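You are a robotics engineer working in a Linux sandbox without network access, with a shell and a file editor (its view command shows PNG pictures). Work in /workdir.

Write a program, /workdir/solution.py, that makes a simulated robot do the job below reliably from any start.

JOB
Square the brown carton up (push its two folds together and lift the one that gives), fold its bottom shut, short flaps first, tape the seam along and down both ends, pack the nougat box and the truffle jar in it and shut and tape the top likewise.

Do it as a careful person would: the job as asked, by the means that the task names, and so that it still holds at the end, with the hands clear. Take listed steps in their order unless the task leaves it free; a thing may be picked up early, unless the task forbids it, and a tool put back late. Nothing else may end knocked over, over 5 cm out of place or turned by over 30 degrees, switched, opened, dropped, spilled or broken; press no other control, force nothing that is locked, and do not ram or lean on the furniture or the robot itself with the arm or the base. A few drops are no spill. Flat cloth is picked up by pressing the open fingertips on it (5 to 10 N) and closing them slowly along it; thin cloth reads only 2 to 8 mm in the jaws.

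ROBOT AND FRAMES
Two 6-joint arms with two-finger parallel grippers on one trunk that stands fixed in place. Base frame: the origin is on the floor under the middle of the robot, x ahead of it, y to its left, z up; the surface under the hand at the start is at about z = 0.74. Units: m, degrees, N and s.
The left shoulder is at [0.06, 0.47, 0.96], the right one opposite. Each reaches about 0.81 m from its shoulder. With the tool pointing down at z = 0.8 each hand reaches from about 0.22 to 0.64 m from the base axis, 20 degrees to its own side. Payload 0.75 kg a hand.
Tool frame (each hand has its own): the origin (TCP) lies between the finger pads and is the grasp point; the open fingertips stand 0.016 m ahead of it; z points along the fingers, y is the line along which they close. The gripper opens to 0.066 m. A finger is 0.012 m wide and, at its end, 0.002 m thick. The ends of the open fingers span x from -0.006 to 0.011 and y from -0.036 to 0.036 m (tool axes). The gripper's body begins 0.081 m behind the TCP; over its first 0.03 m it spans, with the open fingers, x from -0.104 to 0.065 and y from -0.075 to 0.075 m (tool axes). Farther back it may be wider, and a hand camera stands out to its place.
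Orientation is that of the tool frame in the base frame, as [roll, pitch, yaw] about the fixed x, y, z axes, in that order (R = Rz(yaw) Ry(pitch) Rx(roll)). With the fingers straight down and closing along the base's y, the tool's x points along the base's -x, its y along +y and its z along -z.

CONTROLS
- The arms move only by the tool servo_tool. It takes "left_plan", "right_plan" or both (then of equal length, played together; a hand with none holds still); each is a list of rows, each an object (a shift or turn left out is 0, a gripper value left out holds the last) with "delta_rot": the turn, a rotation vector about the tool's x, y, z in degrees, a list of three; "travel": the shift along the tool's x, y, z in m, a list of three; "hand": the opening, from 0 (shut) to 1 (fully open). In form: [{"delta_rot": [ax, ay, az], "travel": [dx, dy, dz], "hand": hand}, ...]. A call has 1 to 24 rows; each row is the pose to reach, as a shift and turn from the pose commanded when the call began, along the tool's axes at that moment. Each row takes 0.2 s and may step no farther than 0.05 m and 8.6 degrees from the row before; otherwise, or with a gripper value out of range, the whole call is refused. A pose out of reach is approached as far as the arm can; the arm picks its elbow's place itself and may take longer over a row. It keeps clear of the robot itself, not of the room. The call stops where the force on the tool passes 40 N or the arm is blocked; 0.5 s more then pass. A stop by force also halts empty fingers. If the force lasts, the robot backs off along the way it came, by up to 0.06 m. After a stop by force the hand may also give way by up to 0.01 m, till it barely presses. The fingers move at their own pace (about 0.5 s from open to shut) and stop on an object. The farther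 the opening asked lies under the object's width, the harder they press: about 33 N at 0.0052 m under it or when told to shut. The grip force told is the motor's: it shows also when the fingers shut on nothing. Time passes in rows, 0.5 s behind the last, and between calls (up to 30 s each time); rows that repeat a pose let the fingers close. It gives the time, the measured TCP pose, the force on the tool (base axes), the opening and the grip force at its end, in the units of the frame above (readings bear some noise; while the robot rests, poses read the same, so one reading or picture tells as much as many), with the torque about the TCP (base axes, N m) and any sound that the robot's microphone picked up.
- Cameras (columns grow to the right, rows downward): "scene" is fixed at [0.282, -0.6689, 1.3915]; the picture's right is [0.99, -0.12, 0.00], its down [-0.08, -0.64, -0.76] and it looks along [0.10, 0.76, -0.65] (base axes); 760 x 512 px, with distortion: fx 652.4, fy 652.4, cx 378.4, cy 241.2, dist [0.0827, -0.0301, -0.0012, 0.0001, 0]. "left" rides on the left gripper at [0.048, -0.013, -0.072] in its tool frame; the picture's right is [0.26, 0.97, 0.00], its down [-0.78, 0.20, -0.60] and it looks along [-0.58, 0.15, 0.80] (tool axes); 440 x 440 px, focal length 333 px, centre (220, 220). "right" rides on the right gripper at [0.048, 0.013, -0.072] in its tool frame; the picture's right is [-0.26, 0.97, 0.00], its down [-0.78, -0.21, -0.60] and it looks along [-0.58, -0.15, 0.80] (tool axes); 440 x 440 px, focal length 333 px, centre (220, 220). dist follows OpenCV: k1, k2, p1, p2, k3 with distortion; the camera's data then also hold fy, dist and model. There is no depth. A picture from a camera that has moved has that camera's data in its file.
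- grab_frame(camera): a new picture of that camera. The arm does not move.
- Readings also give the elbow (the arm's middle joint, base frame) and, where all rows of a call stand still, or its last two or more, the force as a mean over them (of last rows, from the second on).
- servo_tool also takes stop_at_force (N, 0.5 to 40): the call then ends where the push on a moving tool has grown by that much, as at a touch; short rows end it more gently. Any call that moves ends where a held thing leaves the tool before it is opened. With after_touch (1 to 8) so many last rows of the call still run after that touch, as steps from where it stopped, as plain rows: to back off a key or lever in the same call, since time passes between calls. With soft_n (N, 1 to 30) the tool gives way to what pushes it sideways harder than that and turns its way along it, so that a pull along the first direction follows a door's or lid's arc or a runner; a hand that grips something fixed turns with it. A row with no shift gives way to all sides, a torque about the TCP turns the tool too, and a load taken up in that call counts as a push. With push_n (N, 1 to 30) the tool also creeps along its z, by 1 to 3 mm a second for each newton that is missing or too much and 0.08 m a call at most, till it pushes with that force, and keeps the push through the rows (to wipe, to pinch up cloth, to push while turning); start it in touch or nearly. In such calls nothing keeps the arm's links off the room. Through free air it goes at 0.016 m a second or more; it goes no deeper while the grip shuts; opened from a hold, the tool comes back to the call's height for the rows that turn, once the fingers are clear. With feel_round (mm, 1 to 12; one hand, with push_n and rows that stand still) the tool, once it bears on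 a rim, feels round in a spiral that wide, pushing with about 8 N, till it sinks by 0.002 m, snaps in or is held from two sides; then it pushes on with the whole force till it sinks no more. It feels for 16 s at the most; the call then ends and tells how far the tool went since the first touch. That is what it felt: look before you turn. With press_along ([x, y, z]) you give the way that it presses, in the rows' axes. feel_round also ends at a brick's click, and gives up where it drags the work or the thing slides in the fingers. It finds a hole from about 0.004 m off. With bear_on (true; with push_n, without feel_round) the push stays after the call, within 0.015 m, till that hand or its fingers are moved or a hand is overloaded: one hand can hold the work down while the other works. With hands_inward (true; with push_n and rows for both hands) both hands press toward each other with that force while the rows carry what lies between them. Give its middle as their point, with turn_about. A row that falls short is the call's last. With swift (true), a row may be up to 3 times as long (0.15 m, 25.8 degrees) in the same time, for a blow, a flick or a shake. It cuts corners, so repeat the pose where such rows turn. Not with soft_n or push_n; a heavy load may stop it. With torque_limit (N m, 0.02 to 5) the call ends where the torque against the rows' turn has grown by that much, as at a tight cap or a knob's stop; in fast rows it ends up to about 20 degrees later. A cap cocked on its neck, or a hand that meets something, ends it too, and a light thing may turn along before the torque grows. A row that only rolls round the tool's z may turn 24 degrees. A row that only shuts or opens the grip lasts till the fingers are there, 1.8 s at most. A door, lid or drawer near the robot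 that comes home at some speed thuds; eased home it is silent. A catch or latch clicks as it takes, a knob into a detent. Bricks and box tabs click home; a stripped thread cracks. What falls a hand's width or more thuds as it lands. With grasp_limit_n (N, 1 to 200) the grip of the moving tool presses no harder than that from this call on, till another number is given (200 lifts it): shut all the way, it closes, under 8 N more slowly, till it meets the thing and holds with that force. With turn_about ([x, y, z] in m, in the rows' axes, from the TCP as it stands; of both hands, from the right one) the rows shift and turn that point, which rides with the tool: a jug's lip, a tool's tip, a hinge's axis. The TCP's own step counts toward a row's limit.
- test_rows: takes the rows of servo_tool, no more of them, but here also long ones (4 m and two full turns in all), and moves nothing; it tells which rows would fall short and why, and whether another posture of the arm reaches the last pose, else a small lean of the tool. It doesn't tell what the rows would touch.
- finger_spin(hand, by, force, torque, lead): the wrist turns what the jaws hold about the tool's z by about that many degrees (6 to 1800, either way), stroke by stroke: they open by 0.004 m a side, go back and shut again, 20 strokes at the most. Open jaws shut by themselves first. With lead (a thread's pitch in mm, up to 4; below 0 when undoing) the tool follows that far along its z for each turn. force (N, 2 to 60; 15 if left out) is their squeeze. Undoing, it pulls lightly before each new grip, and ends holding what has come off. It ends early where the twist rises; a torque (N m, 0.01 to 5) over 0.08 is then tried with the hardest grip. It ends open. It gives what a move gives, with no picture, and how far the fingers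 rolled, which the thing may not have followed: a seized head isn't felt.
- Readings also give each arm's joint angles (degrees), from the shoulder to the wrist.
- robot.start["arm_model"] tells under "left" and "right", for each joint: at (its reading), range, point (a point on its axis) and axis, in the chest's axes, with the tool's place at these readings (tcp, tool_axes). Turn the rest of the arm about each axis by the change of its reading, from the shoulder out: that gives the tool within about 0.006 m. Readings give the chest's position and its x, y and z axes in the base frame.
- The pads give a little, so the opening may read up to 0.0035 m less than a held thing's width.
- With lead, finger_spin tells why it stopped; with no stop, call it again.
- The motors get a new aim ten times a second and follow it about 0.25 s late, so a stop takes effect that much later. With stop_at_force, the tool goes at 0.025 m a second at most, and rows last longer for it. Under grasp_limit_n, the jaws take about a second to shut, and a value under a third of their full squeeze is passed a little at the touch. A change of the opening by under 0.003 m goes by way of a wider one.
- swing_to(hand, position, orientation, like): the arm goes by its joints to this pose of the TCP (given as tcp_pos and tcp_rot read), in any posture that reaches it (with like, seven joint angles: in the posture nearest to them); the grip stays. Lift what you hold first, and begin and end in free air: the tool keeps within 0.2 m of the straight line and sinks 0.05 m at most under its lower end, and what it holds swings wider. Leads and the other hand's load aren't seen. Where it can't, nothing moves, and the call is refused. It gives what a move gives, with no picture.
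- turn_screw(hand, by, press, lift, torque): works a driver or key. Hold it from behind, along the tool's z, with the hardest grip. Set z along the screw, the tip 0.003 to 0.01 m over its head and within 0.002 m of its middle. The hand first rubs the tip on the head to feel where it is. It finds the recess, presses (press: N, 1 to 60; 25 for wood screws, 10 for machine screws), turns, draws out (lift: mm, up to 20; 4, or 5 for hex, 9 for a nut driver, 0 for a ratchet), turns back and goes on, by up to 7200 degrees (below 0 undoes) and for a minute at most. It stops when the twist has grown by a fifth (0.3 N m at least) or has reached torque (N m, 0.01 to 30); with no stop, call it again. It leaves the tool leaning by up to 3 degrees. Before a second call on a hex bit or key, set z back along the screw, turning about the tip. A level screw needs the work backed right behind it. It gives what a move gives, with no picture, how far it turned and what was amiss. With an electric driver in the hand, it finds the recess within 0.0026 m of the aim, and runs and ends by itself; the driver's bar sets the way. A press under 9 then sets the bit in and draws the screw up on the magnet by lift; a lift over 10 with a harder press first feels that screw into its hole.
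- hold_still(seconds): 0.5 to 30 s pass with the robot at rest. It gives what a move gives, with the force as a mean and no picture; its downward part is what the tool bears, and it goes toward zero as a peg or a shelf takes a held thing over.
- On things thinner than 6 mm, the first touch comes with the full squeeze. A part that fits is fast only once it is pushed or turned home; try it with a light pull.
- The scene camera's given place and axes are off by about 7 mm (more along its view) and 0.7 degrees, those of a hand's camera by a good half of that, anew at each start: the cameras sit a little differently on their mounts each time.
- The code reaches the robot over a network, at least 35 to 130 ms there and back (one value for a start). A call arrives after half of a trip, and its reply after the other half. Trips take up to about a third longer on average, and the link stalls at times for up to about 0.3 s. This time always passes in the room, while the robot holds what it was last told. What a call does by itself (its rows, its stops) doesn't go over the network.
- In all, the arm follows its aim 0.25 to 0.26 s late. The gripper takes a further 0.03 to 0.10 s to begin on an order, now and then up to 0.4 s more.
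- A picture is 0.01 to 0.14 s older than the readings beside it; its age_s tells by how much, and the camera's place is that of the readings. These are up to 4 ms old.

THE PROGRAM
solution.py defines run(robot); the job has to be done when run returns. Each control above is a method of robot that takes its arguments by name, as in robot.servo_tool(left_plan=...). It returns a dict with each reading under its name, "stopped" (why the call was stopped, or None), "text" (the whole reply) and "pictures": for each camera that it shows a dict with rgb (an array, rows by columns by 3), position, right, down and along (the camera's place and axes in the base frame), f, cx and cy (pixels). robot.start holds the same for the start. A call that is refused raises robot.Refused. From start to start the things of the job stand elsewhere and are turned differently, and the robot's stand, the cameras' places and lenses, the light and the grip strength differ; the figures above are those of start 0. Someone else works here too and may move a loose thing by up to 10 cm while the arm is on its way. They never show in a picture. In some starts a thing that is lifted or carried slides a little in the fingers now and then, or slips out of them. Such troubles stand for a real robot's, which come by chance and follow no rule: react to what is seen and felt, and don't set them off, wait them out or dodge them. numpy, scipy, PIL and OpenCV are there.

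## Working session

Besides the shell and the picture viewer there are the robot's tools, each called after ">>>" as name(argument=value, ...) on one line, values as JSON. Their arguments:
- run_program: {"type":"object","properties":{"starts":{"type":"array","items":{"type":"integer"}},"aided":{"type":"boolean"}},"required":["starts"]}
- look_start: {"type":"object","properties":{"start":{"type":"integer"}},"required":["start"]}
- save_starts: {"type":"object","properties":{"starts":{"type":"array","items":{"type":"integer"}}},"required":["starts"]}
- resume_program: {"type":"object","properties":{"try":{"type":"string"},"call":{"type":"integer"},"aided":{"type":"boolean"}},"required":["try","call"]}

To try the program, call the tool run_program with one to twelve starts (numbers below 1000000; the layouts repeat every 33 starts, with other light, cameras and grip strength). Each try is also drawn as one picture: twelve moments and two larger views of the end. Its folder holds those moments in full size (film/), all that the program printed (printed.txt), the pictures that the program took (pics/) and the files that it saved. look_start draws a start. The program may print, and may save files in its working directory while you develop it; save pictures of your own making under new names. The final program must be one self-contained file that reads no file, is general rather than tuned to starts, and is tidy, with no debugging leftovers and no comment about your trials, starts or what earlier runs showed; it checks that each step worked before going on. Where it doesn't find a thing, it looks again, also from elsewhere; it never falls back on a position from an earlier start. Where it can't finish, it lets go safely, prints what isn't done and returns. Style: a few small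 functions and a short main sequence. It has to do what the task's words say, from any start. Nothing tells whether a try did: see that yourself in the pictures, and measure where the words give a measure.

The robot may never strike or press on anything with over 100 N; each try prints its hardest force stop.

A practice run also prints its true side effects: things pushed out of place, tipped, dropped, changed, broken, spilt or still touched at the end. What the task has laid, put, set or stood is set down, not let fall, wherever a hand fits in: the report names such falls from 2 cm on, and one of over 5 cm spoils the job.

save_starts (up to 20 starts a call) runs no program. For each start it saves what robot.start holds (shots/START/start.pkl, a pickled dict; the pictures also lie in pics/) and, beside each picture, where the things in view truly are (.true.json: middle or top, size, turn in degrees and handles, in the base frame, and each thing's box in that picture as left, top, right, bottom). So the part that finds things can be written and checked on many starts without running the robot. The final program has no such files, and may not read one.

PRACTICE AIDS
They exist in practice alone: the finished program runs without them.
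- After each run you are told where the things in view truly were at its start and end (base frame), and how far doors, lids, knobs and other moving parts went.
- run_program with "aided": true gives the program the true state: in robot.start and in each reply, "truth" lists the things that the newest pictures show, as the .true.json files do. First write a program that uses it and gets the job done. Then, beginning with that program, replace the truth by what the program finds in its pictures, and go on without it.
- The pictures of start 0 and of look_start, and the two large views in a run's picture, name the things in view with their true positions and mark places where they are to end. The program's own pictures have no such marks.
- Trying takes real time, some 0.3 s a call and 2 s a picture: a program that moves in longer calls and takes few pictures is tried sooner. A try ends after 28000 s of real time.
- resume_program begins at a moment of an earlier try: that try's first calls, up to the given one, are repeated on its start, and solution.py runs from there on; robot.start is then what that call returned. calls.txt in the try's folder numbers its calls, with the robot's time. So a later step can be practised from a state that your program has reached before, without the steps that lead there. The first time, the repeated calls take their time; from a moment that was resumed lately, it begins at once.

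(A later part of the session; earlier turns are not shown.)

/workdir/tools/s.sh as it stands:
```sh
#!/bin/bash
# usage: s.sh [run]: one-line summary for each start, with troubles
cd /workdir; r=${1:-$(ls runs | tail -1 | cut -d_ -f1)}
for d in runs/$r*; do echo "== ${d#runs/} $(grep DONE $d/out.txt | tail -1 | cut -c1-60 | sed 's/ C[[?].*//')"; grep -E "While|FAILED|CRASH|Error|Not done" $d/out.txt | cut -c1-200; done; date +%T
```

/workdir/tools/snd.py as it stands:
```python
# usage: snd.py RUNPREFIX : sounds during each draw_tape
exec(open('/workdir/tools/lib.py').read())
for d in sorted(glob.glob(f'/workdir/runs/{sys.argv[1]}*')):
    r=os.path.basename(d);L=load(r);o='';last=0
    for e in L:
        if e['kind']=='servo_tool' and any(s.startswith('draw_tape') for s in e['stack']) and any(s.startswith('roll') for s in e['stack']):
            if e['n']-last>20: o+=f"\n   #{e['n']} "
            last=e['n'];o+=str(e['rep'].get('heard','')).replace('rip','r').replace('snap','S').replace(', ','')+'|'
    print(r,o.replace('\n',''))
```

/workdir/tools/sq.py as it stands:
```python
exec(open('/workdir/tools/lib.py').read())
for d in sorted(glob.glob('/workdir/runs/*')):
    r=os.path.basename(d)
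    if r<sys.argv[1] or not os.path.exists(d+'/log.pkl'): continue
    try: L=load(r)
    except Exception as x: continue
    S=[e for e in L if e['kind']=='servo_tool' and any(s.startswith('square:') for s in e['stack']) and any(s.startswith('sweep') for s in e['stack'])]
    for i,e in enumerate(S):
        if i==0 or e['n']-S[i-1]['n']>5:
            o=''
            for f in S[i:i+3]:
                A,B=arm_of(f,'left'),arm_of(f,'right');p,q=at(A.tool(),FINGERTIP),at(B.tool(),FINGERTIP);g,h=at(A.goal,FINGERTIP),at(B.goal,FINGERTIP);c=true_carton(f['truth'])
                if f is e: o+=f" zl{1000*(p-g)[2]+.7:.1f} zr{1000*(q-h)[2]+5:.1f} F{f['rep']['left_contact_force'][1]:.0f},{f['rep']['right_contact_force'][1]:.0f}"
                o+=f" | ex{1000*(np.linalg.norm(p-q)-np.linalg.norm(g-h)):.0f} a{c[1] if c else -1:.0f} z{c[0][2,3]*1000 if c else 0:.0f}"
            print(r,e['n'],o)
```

>>> run_program(starts=[12,14,15,16,17,18,20,21,22,23,25,27], aided=true)

```text
start 12: the program ran to its end; ended at 1557 s after 711 calls; force stops 0; side effects: none; picture: runs/067_start12/film.png
truly, at the start (base frame, m): brown carton middle [0.445, -0.009, 0.742], turned -93.0 degrees; nougat box middle [0.356, 0.296, 0.757], turned -23.0 degrees; brown carton inside top [0.4, -0.006, 0.813], turned -93.0 degrees; truffle jar middle [0.439, -0.283, 0.776], turned 128.0 degrees; brown carton left bottom flap middle [0.364, 0.026, 0.748], turned to 0.0 degrees (shut 90.0, open 0.0); brown carton back bottom flap middle [0.35, -0.143, 0.751], turned to 0.0 degrees (shut 90.0, open 0.0); brown carton front bottom flap middle [0.358, -0.004, 0.742], turned to 0.0 degrees (shut 90.0, open 0.0); brown carton back wall middle [0.437, -0.148, 0.751],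 turned to 178.0 degrees (shut 90.0, open 0.0); brown carton left wall middle [0.446, 0.021, 0.748], turned to 2.0 degrees (shut 90.0, open 0.0); brown carton back top flap middle [0.523, -0.153, 0.751], turned to 0.0 degrees (shut 90.0, open 0.0); brown carton left top flap middle [0.529, 0.017, 0.748], turned to 0.0 degrees (shut 90.0, open 0.0); brown carton front top flap middle [0.531, -0.014, 0.742], turned to 0.0 degrees (shut 90.0, open 0.0)
truly, at the end (base frame, m): brown carton middle [0.327, -0.092, 0.792], turned 157.0 degrees; red tape gun middle [0.54, -0.435, 0.769], turned -5.0 degrees; brown carton front top flap middle [0.341, -0.059, 0.843], turned to 90.3 degrees (shut 90.0, open 0.0)
truly, parts that move: brown carton left bottom flap turns from 90 (shut) to 0 (open) degrees: 0 at the start, 0 to 138.9 on the way, 89.7 at the end; brown carton back bottom flap turns from 90 (shut) to 0 (open) degrees: 0 at the start, -11.2 to 90.4 on the way, 90 at the end; brown carton front bottom flap turns from 90 (shut) to 0 (open) degrees: 0 at the start, -1.2 to 90.4 on the way, 90 at the end; brown carton back wall turns from 90 (shut) to 0 (open) degrees: 178 at the start, 45 to 178 on the way, 90.3 at the end; brown carton left wall turns from 90 (shut) to 0 (open) degrees: 2 at the start, 2 to 135 on the way, 89.7 at the end; brown carton back top flap turns from 90 (shut) to 0 (open) degrees: 0 at the start, -106.4 to 90.5 on the way, 90.3 at the end; brown carton left top flap turns from 90 (shut) to 0 (open) degrees: 0 at the start, 0 to 141.3 on the way, 90 at the end; brown carton front top flap turns from 90 (shut) to 0 (open) degrees: 0 at the start, -112.3 to 90.4 on the way, 90.3 at the end

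start 14: the program ran to its end; ended at 1620 s after 732 calls; force stops 0; side effects: none; picture: runs/067_start14/film.png
truly, at the start (base frame, m): brown carton middle [0.455, 0.02, 0.742], turned -90.0 degrees; nougat box middle [0.456, 0.289, 0.757], turned 119.0 degrees; brown carton inside top [0.41, 0.02, 0.813], turned -90.0 degrees; truffle jar middle [0.421, -0.276, 0.776], turned -121.0 degrees; brown carton back bottom flap middle [0.369, -0.12, 0.751], turned to 0.0 degrees (shut 90.0, open 0.0); brown carton back wall middle [0.455, -0.12, 0.751], turned to 178.0 degrees (shut 90.0, open 0.0); brown carton left bottom flap middle [0.373, 0.05, 0.748], turned to 0.0 degrees (shut 90.0, open 0.0); brown carton left wall middle [0.455, 0.05, 0.748], turned to 2.0 degrees (shut 90.0, open 0.0); brown carton front bottom flap middle [0.369, 0.02, 0.742], turned to 0.0 degrees (shut 90.0, open 0.0); brown carton back top flap middle [0.541, -0.12, 0.751], turned to 0.0 degrees (shut 90.0, open 0.0); brown carton left top flap middle [0.537, 0.05, 0.748], turned to 0.0 degrees (shut 90.0, open 0.0); brown carton front top flap middle [0.541, 0.02, 0.742], turned to 0.0 degrees (shut 90.0, open 0.0); red tape gun middle [0.489, -0.416, 0.769], turned 10.0 degrees
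truly, at the end (base frame, m): brown carton middle [0.334, -0.093, 0.792], turned 157.0 degrees; red tape gun middle [0.558, -0.405, 0.769], turned 156.0 degrees; brown carton front top flap middle [0.348, -0.06, 0.843], turned to 90.3 degrees (shut 90.0, open 0.0)
truly, parts that move: brown carton back bottom flap turns from 90 (shut) to 0 (open) degrees: 0 at the start, -12.4 to 90.4 on the way, 90 at the end; brown carton back wall turns from 90 (shut) to 0 (open) degrees: 178 at the start, 45 to 178 on the way, 90.2 at the end; brown carton left bottom flap turns from 90 (shut) to 0 (open) degrees: 0 at the start, 0 to 138.8 on the way, 89.7 at the end; brown carton left wall turns from 90 (shut) to 0 (open) degrees: 2 at the start, 2 to 135 on the way, 89.8 at the end; brown carton front bottom flap turns from 90 (shut) to 0 (open) degrees: 0 at the start, -1.1 to 90.4 on the way, 90 at the end; brown carton back top flap turns from 90 (shut) to 0 (open) degrees: 0 at the start, -107.1 to 90.5 on the way, 90.3 at the end; brown carton left top flap turns from 90 (shut) to 0 (open) degrees: 0 at the start, 0 to 141.4 on the way, 90 at the end; brown carton front top flap turns from 90 (shut) to 0 (open) degrees: 0 at the start, -111.4 to 90.4 on the way, 90.3 at the end

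start 15: the program ran to its end; ended at 1601 s after 710 calls; force stops 0; side effects: none; picture: runs/067_start15/film.png
truly, at the start (base frame, m): brown carton middle [0.497, 0.022, 0.742], turned -114.0 degrees; nougat box middle [0.524, 0.26, 0.757], turned 122.0 degrees; brown carton inside top [0.456, 0.041, 0.813], turned -114.0 degrees; truffle jar middle [0.368, -0.279, 0.776], turned -144.0 degrees; brown carton left bottom flap middle [0.434, 0.084, 0.748], turned to 0.0 degrees (shut 90.0, open 0.0); brown carton front bottom flap middle [0.418, 0.058, 0.742], turned to 0.0 degrees (shut 90.0, open 0.0); brown carton back bottom flap middle [0.36, -0.07, 0.751], turned to 0.0 degrees (shut 90.0, open 0.0); brown carton left wall middle [0.509, 0.05, 0.748], turned to 2.0 degrees (shut 90.0, open 0.0); brown carton back wall middle [0.439, -0.105, 0.751], turned to 178.0 degrees (shut 90.0, open 0.0); brown carton left top flap middle [0.584, 0.016, 0.748], turned to 0.0 degrees (shut 90.0, open 0.0); brown carton front top flap middle [0.575, -0.013, 0.742], turned to 0.0 degrees (shut 90.0, open 0.0); brown carton back top flap middle [0.518, -0.141, 0.751], turned to 0.0 degrees (shut 90.0, open 0.0)
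truly, at the end (base frame, m): brown carton middle [0.327, -0.101, 0.792], turned 157.0 degrees; red tape gun middle [0.493, -0.417, 0.769], turned 5.0 degrees; brown carton front top flap middle [0.341, -0.068, 0.843], turned to 90.3 degrees (shut 90.0, open 0.0)
truly, parts that move: brown carton left bottom flap turns from 90 (shut) to 0 (open) degrees: 0 at the start, 0 to 138.7 on the way, 89.7 at the end; brown carton front bottom flap turns from 90 (shut) to 0 (open) degrees: 0 at the start, -1.5 to 90.4 on the way, 90 at the end; brown carton back bottom flap turns from 90 (shut) to 0 (open) degrees: 0 at the start, -10.9 to 90.4 on the way, 90 at the end; brown carton left wall turns from 90 (shut) to 0 (open) degrees: 2 at the start, 2 to 135 on the way, 89.6 at the end; brown carton back wall turns from 90 (shut) to 0 (open) degrees: 178 at the start, 45 to 178 on the way, 90.4 at the end; brown carton left top flap turns from 90 (shut) to 0 (open) degrees: 0 at the start, 0 to 140.8 on the way, 90 at the end; brown carton front top flap turns from 90 (shut) to 0 (open) degrees: 0 at the start, -111.4 to 90.4 on the way, 90.3 at the end; brown carton back top flap turns from 90 (shut) to 0 (open) degrees: 0 at the start, -109.5 to 90.4 on the way, 90.3 at the end

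start 16: the program ran to its end; ended at 1649 s after 766 calls; force stops 0; side effects: none; picture: runs/067_start16/film.png
truly, at the start (base frame, m): brown carton middle [0.434, 0.159, 0.742], turned -95.0 degrees; nougat box middle [0.471, 0.322, 0.757], turned 14.0 degrees; brown carton inside top [0.39, 0.163, 0.813], turned -95.0 degrees; truffle jar middle [0.392, -0.125, 0.776], turned -143.0 degrees; brown carton back bottom flap middle [0.337, 0.026, 0.751], turned to 0.0 degrees (shut 90.0, open 0.0); brown carton back wall middle [0.423, 0.02, 0.751], turned to 178.0 degrees (shut 90.0, open 0.0); brown carton back top flap middle [0.509, 0.013, 0.751], turned to 0.0 degrees (shut 90.0, open 0.0); brown carton front bottom flap middle [0.348, 0.166, 0.742], turned to 0.0 degrees (shut 90.0, open 0.0); brown carton left bottom flap middle [0.354, 0.196, 0.748], turned to 0.0 degrees (shut 90.0, open 0.0); brown carton left wall middle [0.436, 0.189, 0.748], turned to 2.0 degrees (shut 90.0, open 0.0); brown carton front top flap middle [0.52, 0.152, 0.742], turned to 0.0 degrees (shut 90.0, open 0.0); brown carton left top flap middle [0.519, 0.183, 0.748], turned to 0.0 degrees (shut 90.0, open 0.0); red tape gun middle [0.463, -0.297, 0.769], turned 23.0 degrees
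truly, at the end (base frame, m): brown carton middle [0.328, -0.092, 0.792], turned 158.0 degrees; red tape gun middle [0.484, -0.285, 0.769], turned 6.0 degrees; brown carton front top flap middle [0.337, -0.069, 0.868], turned to 45.2 degrees (shut 90.0, open 0.0)
truly, parts that move: brown carton back bottom flap turns from 90 (shut) to 0 (open) degrees: 0 at the start, -12.1 to 90.4 on the way, 90 at the end; brown carton back wall turns from 90 (shut) to 0 (open) degrees: 178 at the start, 45 to 178 on the way, 90.4 at the end; brown carton back top flap turns from 90 (shut) to 0 (open) degrees: 0 at the start, -108.7 to 90.3 on the way, 45.9 at the end; brown carton front bottom flap turns from 90 (shut) to 0 (open) degrees: 0 at the start, -1.5 to 90.4 on the way, 90 at the end; brown carton left bottom flap turns from 90 (shut) to 0 (open) degrees: 0 at the start, 0 to 138.2 on the way, 89.7 at the end; brown carton left wall turns from 90 (shut) to 0 (open) degrees: 2 at the start, 2 to 135 on the way, 89.6 at the end; brown carton front top flap turns from 90 (shut) to 0 (open) degrees: 0 at the start, -110.6 to 90.3 on the way, 45.2 at the end; brown carton left top flap turns from 90 (shut) to 0 (open) degrees: 0 at the start, 0 to 140.6 on the way, 86.6 at the end

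start 17: the program ran to its end; ended at 1566 s after 707 calls; force stops 0; side effects: none; picture: runs/067_start17/film.png
truly, at the start (base frame, m): brown carton middle [0.442, -0.046, 0.742], turned -63.0 degrees; nougat box middle [0.325, 0.174, 0.757], turned 11.0 degrees; brown carton inside top [0.403, -0.066, 0.813], turned -63.0 degrees; truffle jar middle [0.366, -0.317, 0.776], turned 104.0 degrees; brown carton back bottom flap middle [0.429, -0.21, 0.751], turned to 0.0 degrees (shut 90.0, open 0.0); brown carton right bottom flap middle [0.446, -0.235, 0.744], turned to -0.0 degrees (shut 90.0, open 0.0); brown carton front bottom flap middle [0.365, -0.085, 0.742], turned to 0.0 degrees (shut 90.0, open 0.0); brown carton back wall middle [0.506, -0.171, 0.751], turned to 178.0 degrees (shut 90.0, open 0.0); brown carton left bottom flap middle [0.355, -0.056, 0.748], turned to 0.0 degrees (shut 90.0, open 0.0); brown carton right wall middle [0.519, -0.198, 0.744], turned to 2.0 degrees (shut 90.0, open 0.0); brown carton left wall middle [0.429, -0.019, 0.748], turned to 2.0 degrees (shut 90.0, open 0.0); brown carton back top flap middle [0.583, -0.132, 0.751], turned to 0.0 degrees (shut 90.0, open 0.0); brown carton right top flap middle [0.593, -0.16, 0.744], turned to -0.0 degrees (shut 90.0, open 0.0); brown carton front top flap middle [0.519, -0.007, 0.742], turned to 0.0 degrees (shut 90.0, open 0.0); brown carton left top flap middle [0.502, 0.018, 0.748], turned to 0.0 degrees (shut 90.0, open 0.0); red tape gun middle [0.472, -0.488, 0.769], turned 25.0 degrees
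truly, at the end (base frame, m): brown carton middle [0.328, -0.095, 0.792], turned 157.0 degrees; red tape gun middle [0.472, -0.489, 0.769], turned 25.0 degrees
truly, parts that move: brown carton back bottom flap turns from 90 (shut) to 0 (open) degrees: 0 at the start, -12.6 to 90.4 on the way, 90 at the end; brown carton right bottom flap turns from 90 (shut) to 0 (open) degrees: -0 at the start, -0 to 138.4 on the way, 89.7 at the end; brown carton front bottom flap turns from 90 (shut) to 0 (open) degrees: 0 at the start, -1.5 to 90.4 on the way, 90 at the end; brown carton back wall turns from 90 (shut) to 0 (open) degrees: 178 at the start, 45 to 178 on the way, 90.2 at the end; brown carton left bottom flap turns from 90 (shut) to 0 (open) degrees: 0 at the start, 0 to 138.5 on the way, 89.7 at the end; brown carton right wall turns from 90 (shut) to 0 (open) degrees: 2 at the start, 2 to 135 on the way, 89.8 at the end; brown carton left wall turns from 90 (shut) to 0 (open) degrees: 2 at the start, 2 to 135 on the way, 89.8 at the end; brown carton back top flap turns from 90 (shut) to 0 (open) degrees: 0 at the start, -107 to 90.5 on the way, 90.3 at the end

start 18: the program ran to its end; ended at 1569 s after 707 calls; force stops 0; side effects: none; picture: runs/067_start18/film.png
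truly, at the start (base frame, m): brown carton middle [0.423, -0.018, 0.742], turned -100.0 degrees; nougat box middle [0.325, 0.279, 0.757], turned 73.0 degrees; brown carton inside top [0.379, -0.01, 0.813], turned -100.0 degrees; truffle jar middle [0.339, -0.288, 0.776], turned 175.0 degrees; brown carton back bottom flap middle [0.314, -0.14, 0.751], turned to 0.0 degrees (shut 90.0, open 0.0); brown carton right bottom flap middle [0.312, -0.171, 0.744], turned to -0.0 degrees (shut 90.0, open 0.0); brown carton back wall middle [0.399, -0.155, 0.751], turned to 178.0 degrees (shut 90.0, open 0.0); brown carton right wall middle [0.393, -0.185, 0.744], turned to 2.0 degrees (shut 90.0, open 0.0); brown carton left bottom flap middle [0.347, 0.026, 0.748], turned to 0.0 degrees (shut 90.0, open 0.0); brown carton front bottom flap middle [0.338, -0.003, 0.742], turned to 0.0 degrees (shut 90.0, open 0.0); brown carton back top flap middle [0.484, -0.171, 0.751], turned to 0.0 degrees (shut 90.0, open 0.0); brown carton right top flap middle [0.474, -0.2, 0.744], turned to -0.0 degrees (shut 90.0, open 0.0); brown carton left wall middle [0.428, 0.012, 0.748], turned to 2.0 degrees (shut 90.0, open 0.0); brown carton front top flap middle [0.508, -0.033, 0.742], turned to 0.0 degrees (shut 90.0, open 0.0); brown carton left top flap middle [0.509, -0.002, 0.748], turned to 0.0 degrees (shut 90.0, open 0.0); red tape gun middle [0.559, -0.374, 0.769], turned 17.0 degrees
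truly, at the end (base frame, m): brown carton middle [0.321, -0.096, 0.792], turned 157.0 degrees; red tape gun middle [0.56, -0.378, 0.769], turned 16.0 degrees; brown carton front top flap middle [0.335, -0.063, 0.843], turned to 90.3 degrees (shut 90.0, open 0.0)
truly, parts that move: brown carton back bottom flap turns from 90 (shut) to 0 (open) degrees: 0 at the start, -12.7 to 90.4 on the way, 90 at the end; brown carton right bottom flap turns from 90 (shut) to 0 (open) degrees: -0 at the start, -0 to 138.3 on the way, 89.7 at the end; brown carton back wall turns from 90 (shut) to 0 (open) degrees: 178 at the start, 45 to 178 on the way, 90.1 at the end; brown carton right wall turns from 90 (shut) to 0 (open) degrees: 2 at the start, 2 to 135 on the way, 89.9 at the end; brown carton left bottom flap turns from 90 (shut) to 0 (open) degrees: 0 at the start, 0 to 138.4 on the way, 89.7 at the end; brown carton front bottom flap turns from 90 (shut) to 0 (open) degrees: 0 at the start, -1.5 to 90.4 on the way, 90 at the end; brown carton back top flap turns from 90 (shut) to 0 (open) degrees: 0 at the start, -106.1 to 90.4 on the way, 90.3 at the end; brown carton right top flap turns from 90 (shut) to 0 (open) degrees: -0 at the start, -0 to 138.5 on the way, 90 at the end

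start 20: the program ran to its end; ended at 1603 s after 709 calls; force stops 0; side effects: none; picture: runs/067_start20/film.png
truly, at the start (base frame, m): brown carton middle [0.36, 0.046, 0.742], turned -71.0 degrees; nougat box middle [0.548, 0.319, 0.757], turned -113.0 degrees; brown carton inside top [0.318, 0.031, 0.813], turned -71.0 degrees; truffle jar middle [0.497, -0.188, 0.776], turned 98.0 degrees; brown carton back bottom flap middle [0.325, -0.115, 0.751], turned to 0.0 degrees (shut 90.0, open 0.0); brown carton back wall middle [0.407, -0.086, 0.751], turned to 178.0 degrees (shut 90.0, open 0.0); brown carton front bottom flap middle [0.278, 0.017, 0.742], turned to 0.0 degrees (shut 90.0, open 0.0); brown carton left bottom flap middle [0.272, 0.046, 0.748], turned to 0.0 degrees (shut 90.0, open 0.0); brown carton back top flap middle [0.488, -0.058, 0.751], turned to 0.0 degrees (shut 90.0, open 0.0); brown carton left wall middle [0.35, 0.074, 0.748], turned to 2.0 degrees (shut 90.0, open 0.0); brown carton front top flap middle [0.441, 0.074, 0.742], turned to 0.0 degrees (shut 90.0, open 0.0); brown carton left top flap middle [0.428, 0.101, 0.748], turned to 0.0 degrees (shut 90.0, open 0.0); red tape gun middle [0.447, -0.306, 0.769], turned 4.0 degrees
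truly, at the end (base frame, m): brown carton middle [0.318, -0.098, 0.792], turned 157.0 degrees; red tape gun middle [0.448, -0.308, 0.769], turned 4.0 degrees; brown carton front top flap middle [0.332, -0.066, 0.843], turned to 90.3 degrees (shut 90.0, open 0.0)
truly, parts that move: brown carton back bottom flap turns from 90 (shut) to 0 (open) degrees: 0 at the start, -12.6 to 90.4 on the way, 90 at the end; brown carton back wall turns from 90 (shut) to 0 (open) degrees: 178 at the start, 45 to 178 on the way, 90.4 at the end; brown carton front bottom flap turns from 90 (shut) to 0 (open) degrees: 0 at the start, -1.4 to 90.4 on the way, 90 at the end; brown carton left bottom flap turns from 90 (shut) to 0 (open) degrees: 0 at the start, 0 to 138.4 on the way, 89.7 at the end; brown carton back top flap turns from 90 (shut) to 0 (open) degrees: 0 at the start, -106.1 to 90.4 on the way, 90.3 at the end; brown carton left wall turns from 90 (shut) to 0 (open) degrees: 2 at the start, 2 to 135 on the way, 89.6 at the end; brown carton front top flap turns from 90 (shut) to 0 (open) degrees: 0 at the start, -109.8 to 90.4 on the way, 90.3 at the end; brown carton left top flap turns from 90 (shut) to 0 (open) degrees: 0 at the start, 0 to 140.8 on the way, 90 at the end

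start 21: the program ran to its end; ended at 1656 s after 753 calls; force stops 0; side effects: none; picture: runs/067_start21/film.png
truly, at the start (base frame, m): brown carton middle [0.344, 0.094, 0.742], turned -94.0 degrees; nougat box middle [0.395, 0.375, 0.757], turned -117.0 degrees; brown carton inside top [0.299, 0.097, 0.813], turned -94.0 degrees; truffle jar middle [0.343, -0.231, 0.776], turned -116.0 degrees; brown carton back wall middle [0.334, -0.046, 0.751], turned to 178.0 degrees (shut 90.0, open 0.0); brown carton back top flap middle [0.42, -0.052, 0.751], turned to 0.0 degrees (shut 90.0, open 0.0); brown carton back bottom flap middle [0.248, -0.04, 0.751], turned to 0.0 degrees (shut 90.0, open 0.0); brown carton front top flap middle [0.43, 0.088, 0.742], turned to 0.0 degrees (shut 90.0, open 0.0); brown carton left wall middle [0.346, 0.124, 0.748], turned to 2.0 degrees (shut 90.0, open 0.0); brown carton left top flap middle [0.428, 0.118, 0.748], turned to 0.0 degrees (shut 90.0, open 0.0); brown carton front bottom flap middle [0.257, 0.1, 0.742], turned to 0.0 degrees (shut 90.0, open 0.0); brown carton left bottom flap middle [0.263, 0.13, 0.748], turned to 0.0 degrees (shut 90.0, open 0.0); leaflet middle [0.744, 0.051, 0.873], turned -71.0 degrees; red tape gun middle [0.423, -0.411, 0.769], turned 24.0 degrees
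truly, at the end (base frame, m): brown carton middle [0.325, -0.094, 0.792], turned 157.0 degrees; red tape gun middle [0.419, -0.413, 0.769], turned 24.0 degrees; brown carton front top flap middle [0.339, -0.061, 0.843], turned to 90.2 degrees (shut 90.0, open 0.0)
truly, parts that move: brown carton back wall turns from 90 (shut) to 0 (open) degrees: 178 at the start, 45 to 178 on the way, 90.4 at the end; brown carton back top flap turns from 90 (shut) to 0 (open) degrees: 0 at the start, -107.4 to 90.4 on the way, 90.3 at the end; brown carton back bottom flap turns from 90 (shut) to 0 (open) degrees: 0 at the start, -11.6 to 90.4 on the way, 90 at the end; brown carton front top flap turns from 90 (shut) to 0 (open) degrees: 0 at the start, -111.4 to 90.4 on the way, 90.2 at the end; brown carton left wall turns from 90 (shut) to 0 (open) degrees: 2 at the start, 2 to 135 on the way, 89.6 at the end; brown carton left top flap turns from 90 (shut) to 0 (open) degrees: 0 at the start, 0 to 140.1 on the way, 90 at the end; brown carton front bottom flap turns from 90 (shut) to 0 (open) degrees: 0 at the start, -2 to 90.4 on the way, 90 at the end; brown carton left bottom flap turns from 90 (shut) to 0 (open) degrees: 0 at the start, 0 to 138.2 on the way, 89.7 at the end

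start 22: the program ran to its end; ended at 1573 s after 727 calls; force stops 0; side effects: none; picture: runs/067_start22/film.png
truly, at the start (base frame, m): brown carton middle [0.445, 0.116, 0.742], turned -71.0 degrees; nougat box middle [0.411, 0.352, 0.757], turned -63.0 degrees; brown carton inside top [0.403, 0.102, 0.813], turned -71.0 degrees; truffle jar middle [0.352, -0.163, 0.776], turned -125.0 degrees; brown carton back bottom flap middle [0.408, -0.044, 0.751], turned to 0.0 degrees (shut 90.0, open 0.0); brown carton back wall middle [0.49, -0.017, 0.751], turned to 178.0 degrees (shut 90.0, open 0.0); brown carton front bottom flap middle [0.364, 0.088, 0.742], turned to 0.0 degrees (shut 90.0, open 0.0); brown carton left bottom flap middle [0.358, 0.118, 0.748], turned to 0.0 degrees (shut 90.0, open 0.0); red tape gun middle [0.423, -0.293, 0.769], turned 4.0 degrees; brown carton left wall middle [0.436, 0.144, 0.748], turned to 2.0 degrees (shut 90.0, open 0.0); brown carton left top flap middle [0.514, 0.171, 0.748], turned to 0.0 degrees (shut 90.0, open 0.0); brown carton back top flap middle [0.572, 0.011, 0.751], turned to 0.0 degrees (shut 90.0, open 0.0); brown carton front top flap middle [0.527, 0.143, 0.742], turned to 0.0 degrees (shut 90.0, open 0.0)
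truly, at the end (base frame, m): brown carton middle [0.326, -0.091, 0.792], turned 156.0 degrees; red tape gun middle [0.424, -0.292, 0.769], turned 4.0 degrees; brown carton front top flap middle [0.341, -0.058, 0.843], turned to 90.3 degrees (shut 90.0, open 0.0)
truly, parts that move: brown carton back bottom flap turns from 90 (shut) to 0 (open) degrees: 0 at the start, -13 to 90.4 on the way, 90 at the end; brown carton back wall turns from 90 (shut) to 0 (open) degrees: 178 at the start, 45 to 178 on the way, 90.5 at the end; brown carton front bottom flap turns from 90 (shut) to 0 (open) degrees: 0 at the start, -0.7 to 90.4 on the way, 90 at the end; brown carton left bottom flap turns from 90 (shut) to 0 (open) degrees: 0 at the start, 0 to 138.4 on the way, 89.7 at the end; brown carton left wall turns from 90 (shut) to 0 (open) degrees: 2 at the start, 2 to 135 on the way, 89.5 at the end; brown carton left top flap turns from 90 (shut) to 0 (open) degrees: 0 at the start, 0 to 140.3 on the way, 90 at the end; brown carton back top flap turns from 90 (shut) to 0 (open) degrees: 0 at the start, -107 to 90.4 on the way, 90.3 at the end; brown carton front top flap turns from 90 (shut) to 0 (open) degrees: 0 at the start, -111.7 to 90.4 on the way, 90.3 at the end

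start 23: the program ran to its end; ended at 1630 s after 732 calls; force stops 0; side effects: none; picture: runs/067_start23/film.png
truly, at the start (base frame, m): brown carton middle [0.446, 0.091, 0.742], turned -86.0 degrees; nougat box middle [0.528, 0.405, 0.757], turned -125.0 degrees; brown carton inside top [0.401, 0.088, 0.813], turned -86.0 degrees; truffle jar middle [0.514, -0.182, 0.776], turned 17.0 degrees; brown carton back bottom flap middle [0.368, -0.054, 0.751], turned to 0.0 degrees (shut 90.0, open 0.0); brown carton right bottom flap middle [0.374, -0.084, 0.744], turned to -0.0 degrees (shut 90.0, open 0.0); brown carton back wall middle [0.454, -0.049, 0.751], turned to 178.0 degrees (shut 90.0, open 0.0); brown carton right wall middle [0.456, -0.079, 0.744], turned to 2.0 degrees (shut 90.0, open 0.0); brown carton left bottom flap middle [0.361, 0.116, 0.748], turned to 0.0 degrees (shut 90.0, open 0.0); brown carton left wall middle [0.444, 0.121, 0.748], turned to 2.0 degrees (shut 90.0, open 0.0); brown carton front bottom flap middle [0.359, 0.085, 0.742], turned to 0.0 degrees (shut 90.0, open 0.0); brown carton back top flap middle [0.54, -0.043, 0.751], turned to 0.0 degrees (shut 90.0, open 0.0); brown carton right top flap middle [0.538, -0.074, 0.744], turned to -0.0 degrees (shut 90.0, open 0.0); brown carton left top flap middle [0.526, 0.126, 0.748], turned to 0.0 degrees (shut 90.0, open 0.0); brown carton front top flap middle [0.532, 0.096, 0.742], turned to 0.0 degrees (shut 90.0, open 0.0); red tape gun middle [0.54, -0.32, 0.769], turned -8.0 degrees
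truly, at the end (base frame, m): brown carton middle [0.367, -0.096, 0.792], turned 158.0 degrees; red tape gun middle [0.545, -0.319, 0.769], turned -9.0 degrees
truly, parts that move: brown carton back bottom flap turns from 90 (shut) to 0 (open) degrees: 0 at the start, -11.9 to 90.4 on the way, 90 at the end; brown carton right bottom flap turns from 90 (shut) to 0 (open) degrees: -0 at the start, -0 to 138.5 on the way, 89.7 at the end; brown carton back wall turns from 90 (shut) to 0 (open) degrees: 178 at the start, 45 to 178 on the way, 90.4 at the end; brown carton right wall turns from 90 (shut) to 0 (open) degrees: 2 at the start, 2 to 135 on the way, 89.6 at the end; brown carton left bottom flap turns from 90 (shut) to 0 (open) degrees: 0 at the start, 0 to 138.5 on the way, 89.7 at the end; brown carton left wall turns from 90 (shut) to 0 (open) degrees: 2 at the start, 2 to 135 on the way, 89.6 at the end; brown carton front bottom flap turns from 90 (shut) to 0 (open) degrees: 0 at the start, -1.5 to 90.4 on the way, 90 at the end; brown carton back top flap turns from 90 (shut) to 0 (open) degrees: 0 at the start, -107.3 to 90.4 on the way, 90.3 at the end

start 25: the program ran to its end; ended at 794 s after 378 calls; force stops 0; side effects: none; picture: runs/067_start25/film.png
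truly, at the start (base frame, m): brown carton middle [0.403, 0.065, 0.742], turned -78.0 degrees; nougat box middle [0.511, 0.275, 0.757], turned 19.0 degrees; brown carton inside top [0.36, 0.056, 0.813], turned -78.0 degrees; truffle jar middle [0.482, -0.209, 0.776], turned -63.0 degrees; brown carton back bottom flap middle [0.349, -0.09, 0.751], turned to 0.0 degrees (shut 90.0, open 0.0); brown carton right bottom flap middle [0.359, -0.119, 0.744], turned to -0.0 degrees (shut 90.0, open 0.0); brown carton back wall middle [0.433, -0.071, 0.751], turned to 178.0 degrees (shut 90.0, open 0.0); brown carton right wall middle [0.44, -0.101, 0.744], turned to 2.0 degrees (shut 90.0, open 0.0); brown carton left wall middle [0.397, 0.095, 0.748], turned to 2.0 degrees (shut 90.0, open 0.0); brown carton left bottom flap middle [0.316, 0.077, 0.748], turned to 0.0 degrees (shut 90.0, open 0.0); brown carton left top flap middle [0.477, 0.112, 0.748], turned to 0.0 degrees (shut 90.0, open 0.0); brown carton front bottom flap middle [0.319, 0.047, 0.742], turned to 0.0 degrees (shut 90.0, open 0.0); brown carton front top flap middle [0.488, 0.084, 0.742], turned to 0.0 degrees (shut 90.0, open 0.0); brown carton back top flap middle [0.518, -0.053, 0.751], turned to 0.0 degrees (shut 90.0, open 0.0); brown carton right top flap middle [0.52, -0.083, 0.744], turned to -0.0 degrees (shut 90.0, open 0.0); red tape gun middle [0.487, -0.365, 0.769], turned 3.0 degrees
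truly, at the end (base frame, m): brown carton middle [0.399, -0.082, 0.861], turned 74.0 degrees; nougat box middle [0.51, 0.394, 0.757], turned 180.0 degrees; brown carton inside top [0.33, -0.061, 0.906], turned 74.0 degrees; truffle jar middle [0.366, -0.567, 0.776], turned 127.0 degrees; brown carton left bottom flap middle [0.327, -0.121, 0.944], turned to -0.1 degrees (shut 90.0, open 0.0); red tape gun middle [0.522, -0.467, 0.769], turned -19.0 degrees; brown carton left wall middle [0.327, -0.121, 0.861], turned to 51.6 degrees (shut 90.0, open 0.0); brown carton front bottom flap middle [0.398, -0.081, 0.948], turned to 1.4 degrees (shut 90.0, open 0.0); brown carton right bottom flap middle [0.386, 0.073, 0.944], turned to 1.1 degrees (shut 90.0, open 0.0); brown carton left top flap middle [0.326, -0.121, 0.779], turned to -1.3 degrees (shut 90.0, open 0.0); brown carton right wall middle [0.387, 0.073, 0.861], turned to 51.6 degrees (shut 90.0, open 0.0); brown carton back bottom flap middle [0.315, 0.034, 0.948], turned to -0.2 degrees (shut 90.0, open 0.0)
truly, parts that move: brown carton back bottom flap turns from 90 (shut) to 0 (open) degrees: 0 at the start, -10.6 to 15.8 on the way, -0.2 at the end; brown carton right bottom flap turns from 90 (shut) to 0 (open) degrees: -0 at the start, -0 to 4.2 on the way, 1.1 at the end; brown carton back wall turns from 90 (shut) to 0 (open) degrees: 178 at the start, 45 to 178 on the way, 128.4 at the end; brown carton right wall turns from 90 (shut) to 0 (open) degrees: 2 at the start, 2 to 135 on the way, 51.6 at the end; brown carton left wall turns from 90 (shut) to 0 (open) degrees: 2 at the start, 2 to 135 on the way, 51.6 at the end; brown carton left bottom flap turns from 90 (shut) to 0 (open) degrees: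 0 at the start, -1.3 to 5.3 on the way, -0.1 at the end; brown carton left top flap turns from 90 (shut) to 0 (open) degrees: 0 at the start, -3.3 to 0 on the way, -1.3 at the end; brown carton front bottom flap turns from 90 (shut) to 0 (open) degrees: 0 at the start, -9.3 to 8 on the way, 1.4 at the end

start 27: the program ran to its end; ended at 1777 s after 790 calls; force stops 0; side effects: none; picture: runs/067_start27/film.png
truly, at the start (base frame, m): brown carton middle [0.455, 0.02, 0.742], turned -90.0 degrees; nougat box middle [0.49, 0.179, 0.757], turned -26.0 degrees; brown carton inside top [0.41, 0.02, 0.813], turned -90.0 degrees; truffle jar middle [0.416, -0.271, 0.776], turned -48.0 degrees; brown carton left bottom flap middle [0.373, 0.05, 0.748], turned to 0.0 degrees (shut 90.0, open 0.0); brown carton front bottom flap middle [0.369, 0.02, 0.742], turned to 0.0 degrees (shut 90.0, open 0.0); brown carton left wall middle [0.455, 0.05, 0.748], turned to 2.0 degrees (shut 90.0, open 0.0); brown carton back bottom flap middle [0.369, -0.12, 0.751], turned to 0.0 degrees (shut 90.0, open 0.0); brown carton left top flap middle [0.537, 0.05, 0.748], turned to 0.0 degrees (shut 90.0, open 0.0); brown carton back wall middle [0.455, -0.12, 0.751], turned to 178.0 degrees (shut 90.0, open 0.0); brown carton front top flap middle [0.541, 0.02, 0.742], turned to 0.0 degrees (shut 90.0, open 0.0); brown carton back top flap middle [0.541, -0.12, 0.751], turned to 0.0 degrees (shut 90.0, open 0.0); red tape gun middle [0.489, -0.416, 0.769], turned 10.0 degrees
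truly, at the end (base frame, m): brown carton middle [0.325, -0.09, 0.792], turned 156.0 degrees; red tape gun middle [0.489, -0.419, 0.769], turned 9.0 degrees; brown carton front top flap middle [0.339, -0.058, 0.843], turned to 90.3 degrees (shut 90.0, open 0.0)
truly, parts that move: brown carton left bottom flap turns from 90 (shut) to 0 (open) degrees: 0 at the start, 0 to 138.3 on the way, 89.7 at the end; brown carton front bottom flap turns from 90 (shut) to 0 (open) degrees: 0 at the start, -0.9 to 90.4 on the way, 90 at the end; brown carton left wall turns from 90 (shut) to 0 (open) degrees: 2 at the start, 2 to 135 on the way, 89.6 at the end; brown carton back bottom flap turns from 90 (shut) to 0 (open) degrees: 0 at the start, -12 to 90.4 on the way, 90 at the end; brown carton left top flap turns from 90 (shut) to 0 (open) degrees: 0 at the start, 0 to 140.5 on the way, 90 at the end; brown carton back wall turns from 90 (shut) to 0 (open) degrees: 178 at the start, 45 to 178 on the way, 90.4 at the end; brown carton front top flap turns from 90 (shut) to 0 (open) degrees: 0 at the start, -111.3 to 90.4 on the way, 90.3 at the end; brown carton back top flap turns from 90 (shut) to 0 (open) degrees: 0 at the start, -108.5 to 90.4 on the way, 90.3 at the end
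```

```bash
cd /workdir && export OMP_NUM_THREADS=1; tools/s.sh; python3 tools/snd.py 067; python3 tools/lat.py 067 | sed 's/believed.*y:/y:/'; grep -h "GRIP left" runs/067*/out.txt | tr '\n' ' ' | sed 's/GRIP left//g'; python3 tools/sq.py 067
```

```text
== 067_start12 DONE 18 putting the tape gun back call=710 t=1556
== 067_start14 DONE 18 putting the tape gun back call=731 t=1620
While moving the truffle jar aside: the truffle jar slipped out of the fingers.
== 067_start15 DONE 18 putting the tape gun back call=709 t=1601
== 067_start16 DONE 16 folding the long top flaps call=605 t=1320
While taping the top: a move fell short.
While taping the top: a move fell short.
While taping the top: a move fell short.
FAILED taping the top
== 067_start17 DONE 18 putting the tape gun back call=706 t=1566
== 067_start18 DONE 18 putting the tape gun back call=706 t=1569
== 067_start20 DONE 18 putting the tape gun back call=708 t=1602
== 067_start21 DONE 18 putting the tape gun back call=752 t=1656
While moving the truffle jar aside: the truffle jar is no longer where it was.
While squaring the carton: the fold does not give.
== 067_start22 DONE 18 putting the tape gun back call=726 t=1573
While moving the nougat box aside: the nougat box is no longer where it was.
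== 067_start23 DONE 18 putting the tape gun back call=731 t=1629
While packing the nougat box: the nougat box is no longer where it was.
== 067_start25 DONE 6 standing it up call=257 t=508
While folding the short bottom flaps: a flap does not stay where it was folded.
While folding the short bottom flaps: a flap does not stay where it was folded.
While folding the short bottom flaps: a flap does not stay where it was folded.
FAILED folding the short bottom flaps
== 067_start27 DONE 18 putting the tape gun back call=789 t=1777
While taping the bottom: the tape does not cover the seam.
20:58:41
067_start12    #375 |r|rr|r|rrr|rr|S||   #646 |r|rr|r|rrrr|rrSr|S||
067_start14    #399 |rr|rr|r|rrr|rr|S||   #667 |rr|rr|r|rrr|rrr|S||
067_start15    #374 |rr|rr|r|rrrr|rr|S||   #645 |r|rr|r|rrr|rrSr|S||
067_start16    #371 |rr|rr|r|rrr|rr|S||
067_start17    #370 |rr|rr|r|rrr|rr|S||   #642 |r|rr|r|rrr|rrSr|S||
067_start18    #375 |rr|rr|r|rrrr|rrr|S||   #643 |r|rr|r|rrr|rr|S||
067_start20    #373 |rr|rr|r|rrrr|rr|S||   #644 |rr|rr|r|rrrr|rrr|S||
067_start21    #416 |r|rr|r|rrr|rr|S||   #687 |r|rr|r|rrrr|rrSr|S||
067_start22    #395 |rr|rr|r|rrrr|rr|S||   #662 |rr|rr|r|rrr|rr|S||
067_start23    #373 |rr|rr|r|rrrr|rr|S||   #665 |rr|rr|r|rrr|rrSr|S||
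067_start25 
067_start27    #372 |r|rr|r|rrr|rr|S||   #455 |r|rr|r|rrr|rr|S||   #725 |r|rr|r|rrr|rrSr|S||
067_start12 375 y: [8 -1 0 -1 -2 1 0 1]
067_start12 646 y: [8 0 -1 0 -4 0 0 0]
067_start14 399 y: [33 5 2 1 1 3 4 4]
067_start14 667 y: [11 2 1 1 2 4 5 4]
067_start15 374 y: [10 0 0 0 -1 -1 -1 0]
067_start15 645 y: [10 -4 -1 -3 -3 -1 -1 1]
067_start16 371 y: [8 2 -2 -1 -5 -5 0 1]
#377  [-193 34 -2] [0 53 0] 0.87 #648  [-193 34 -1] [0 54 0] 0.87 #401  [-197 34 -1] [0 40 1] 0.86 #669  [-190 34 0] [0 35 1] 0.87 #376  [-193 34 -4] [0 53 0] 0.87 #647  [-192 34 -4] [0 53 0] 0.89 #373  [-194 34 -3] [0 53 0] 0.88 #372  [-194 34 -6] [0 52 -1] 0.87 #644  [-190 33 -4] [-1 53 0] 0.89 #377  [-190 33 -4] [0 35 0] 0.87 #645  [-189 33 -4] [1 35 0] 0.88 #375  [-192 33 -6] [-1 42 1] 0.89 #646  [-192 32 -4] [-1 34 1] 0.89 #418  [-192 34 -10] [0 52 0] 0.88 #689  [-194 34 -8] [0 52 0] 0.88 #397  [-190 33 -3] [0 35 1] 0.86 #664  [-190 33 -1] [0 35 0] 0.86 #375  [-193 33 -2] [-1 55 0] 0.86 #667  [-192 33 -4] [-1 53 -1] 0.88 #374  [-190 33 -4] [1 39 0] 0.87 #457  [-189 33 -3] [0 37 0] 0.88 #727  [-188 33 -2] [0 37 0] 0.88 067_start12 217  zl2.3 zr7.0 F14,-16 | ex-2 a3 z748 | ex-3 a23 z772 | ex-1 a39 z791
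067_start14 241  zl2.1 zr7.9 F15,-15 | ex-1 a3 z747 | ex3 a7 z771 | ex8 a28 z790
067_start15 216  zl3.1 zr6.8 F14,-15 | ex-2 a2 z747 | ex0 a15 z771 | ex-1 a39 z790
067_start16 212  zl3.5 zr7.2 F16,-15 | ex-3 a3 z748 | ex-1 a14 z771 | ex-1 a37 z790
067_start17 212  zl1.8 zr6.8 F14,-15 | ex-2 a2 z747 | ex1 a13 z770 | ex-1 a38 z790
067_start18 215  zl2.6 zr6.4 F16,-16 | ex-2 a3 z747 | ex-0 a14 z771 | ex-1 a38 z791
067_start20 214  zl2.6 zr6.3 F17,-14 | ex-2 a2 z747 | ex-4 a23 z772 | ex-1 a38 z791
067_start21 230  zl1.8 zr6.4 F14,-13 | ex-3 a3 z747 | ex0 a11 z770 | ex12 a18 z790
067_start21 257  zl2.0 zr7.8 F14,-15 | ex-3 a4 z748 | ex-5 a24 z773 | ex-2 a38 z791
067_start22 237  zl2.2 zr6.4 F14,-14 | ex-3 a3 z747 | ex-5 a23 z772 | ex-1 a39 z791
067_start23 213  zl2.2 zr6.3 F16,-15 | ex-2 a3 z747 | ex1 a13 z771 | ex0 a38 z791
067_start25 218  zl2.5 zr6.0 F14,-14 | ex-1 a2 z746 | ex-3 a23 z771 | ex-0 a39 z790
067_start27 213  zl1.5 zr6.5 F15,-13 | ex-2 a3 z747 | ex0 a14 z770 | ex-2 a39 z791Traceback (most recent call last):
  File "/workdir/tools/lat.py", line 19, in <module>
    print(r,w[0]['n'],'believed',_i(w[0]['arms']['right']['contact'],1000),'true',_i(err(h[-1])[1],1000),'y:',_i([err(e)[0][1] for e in w[:8]],1000))
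            ~^^^
IndexError: list index out of range
```

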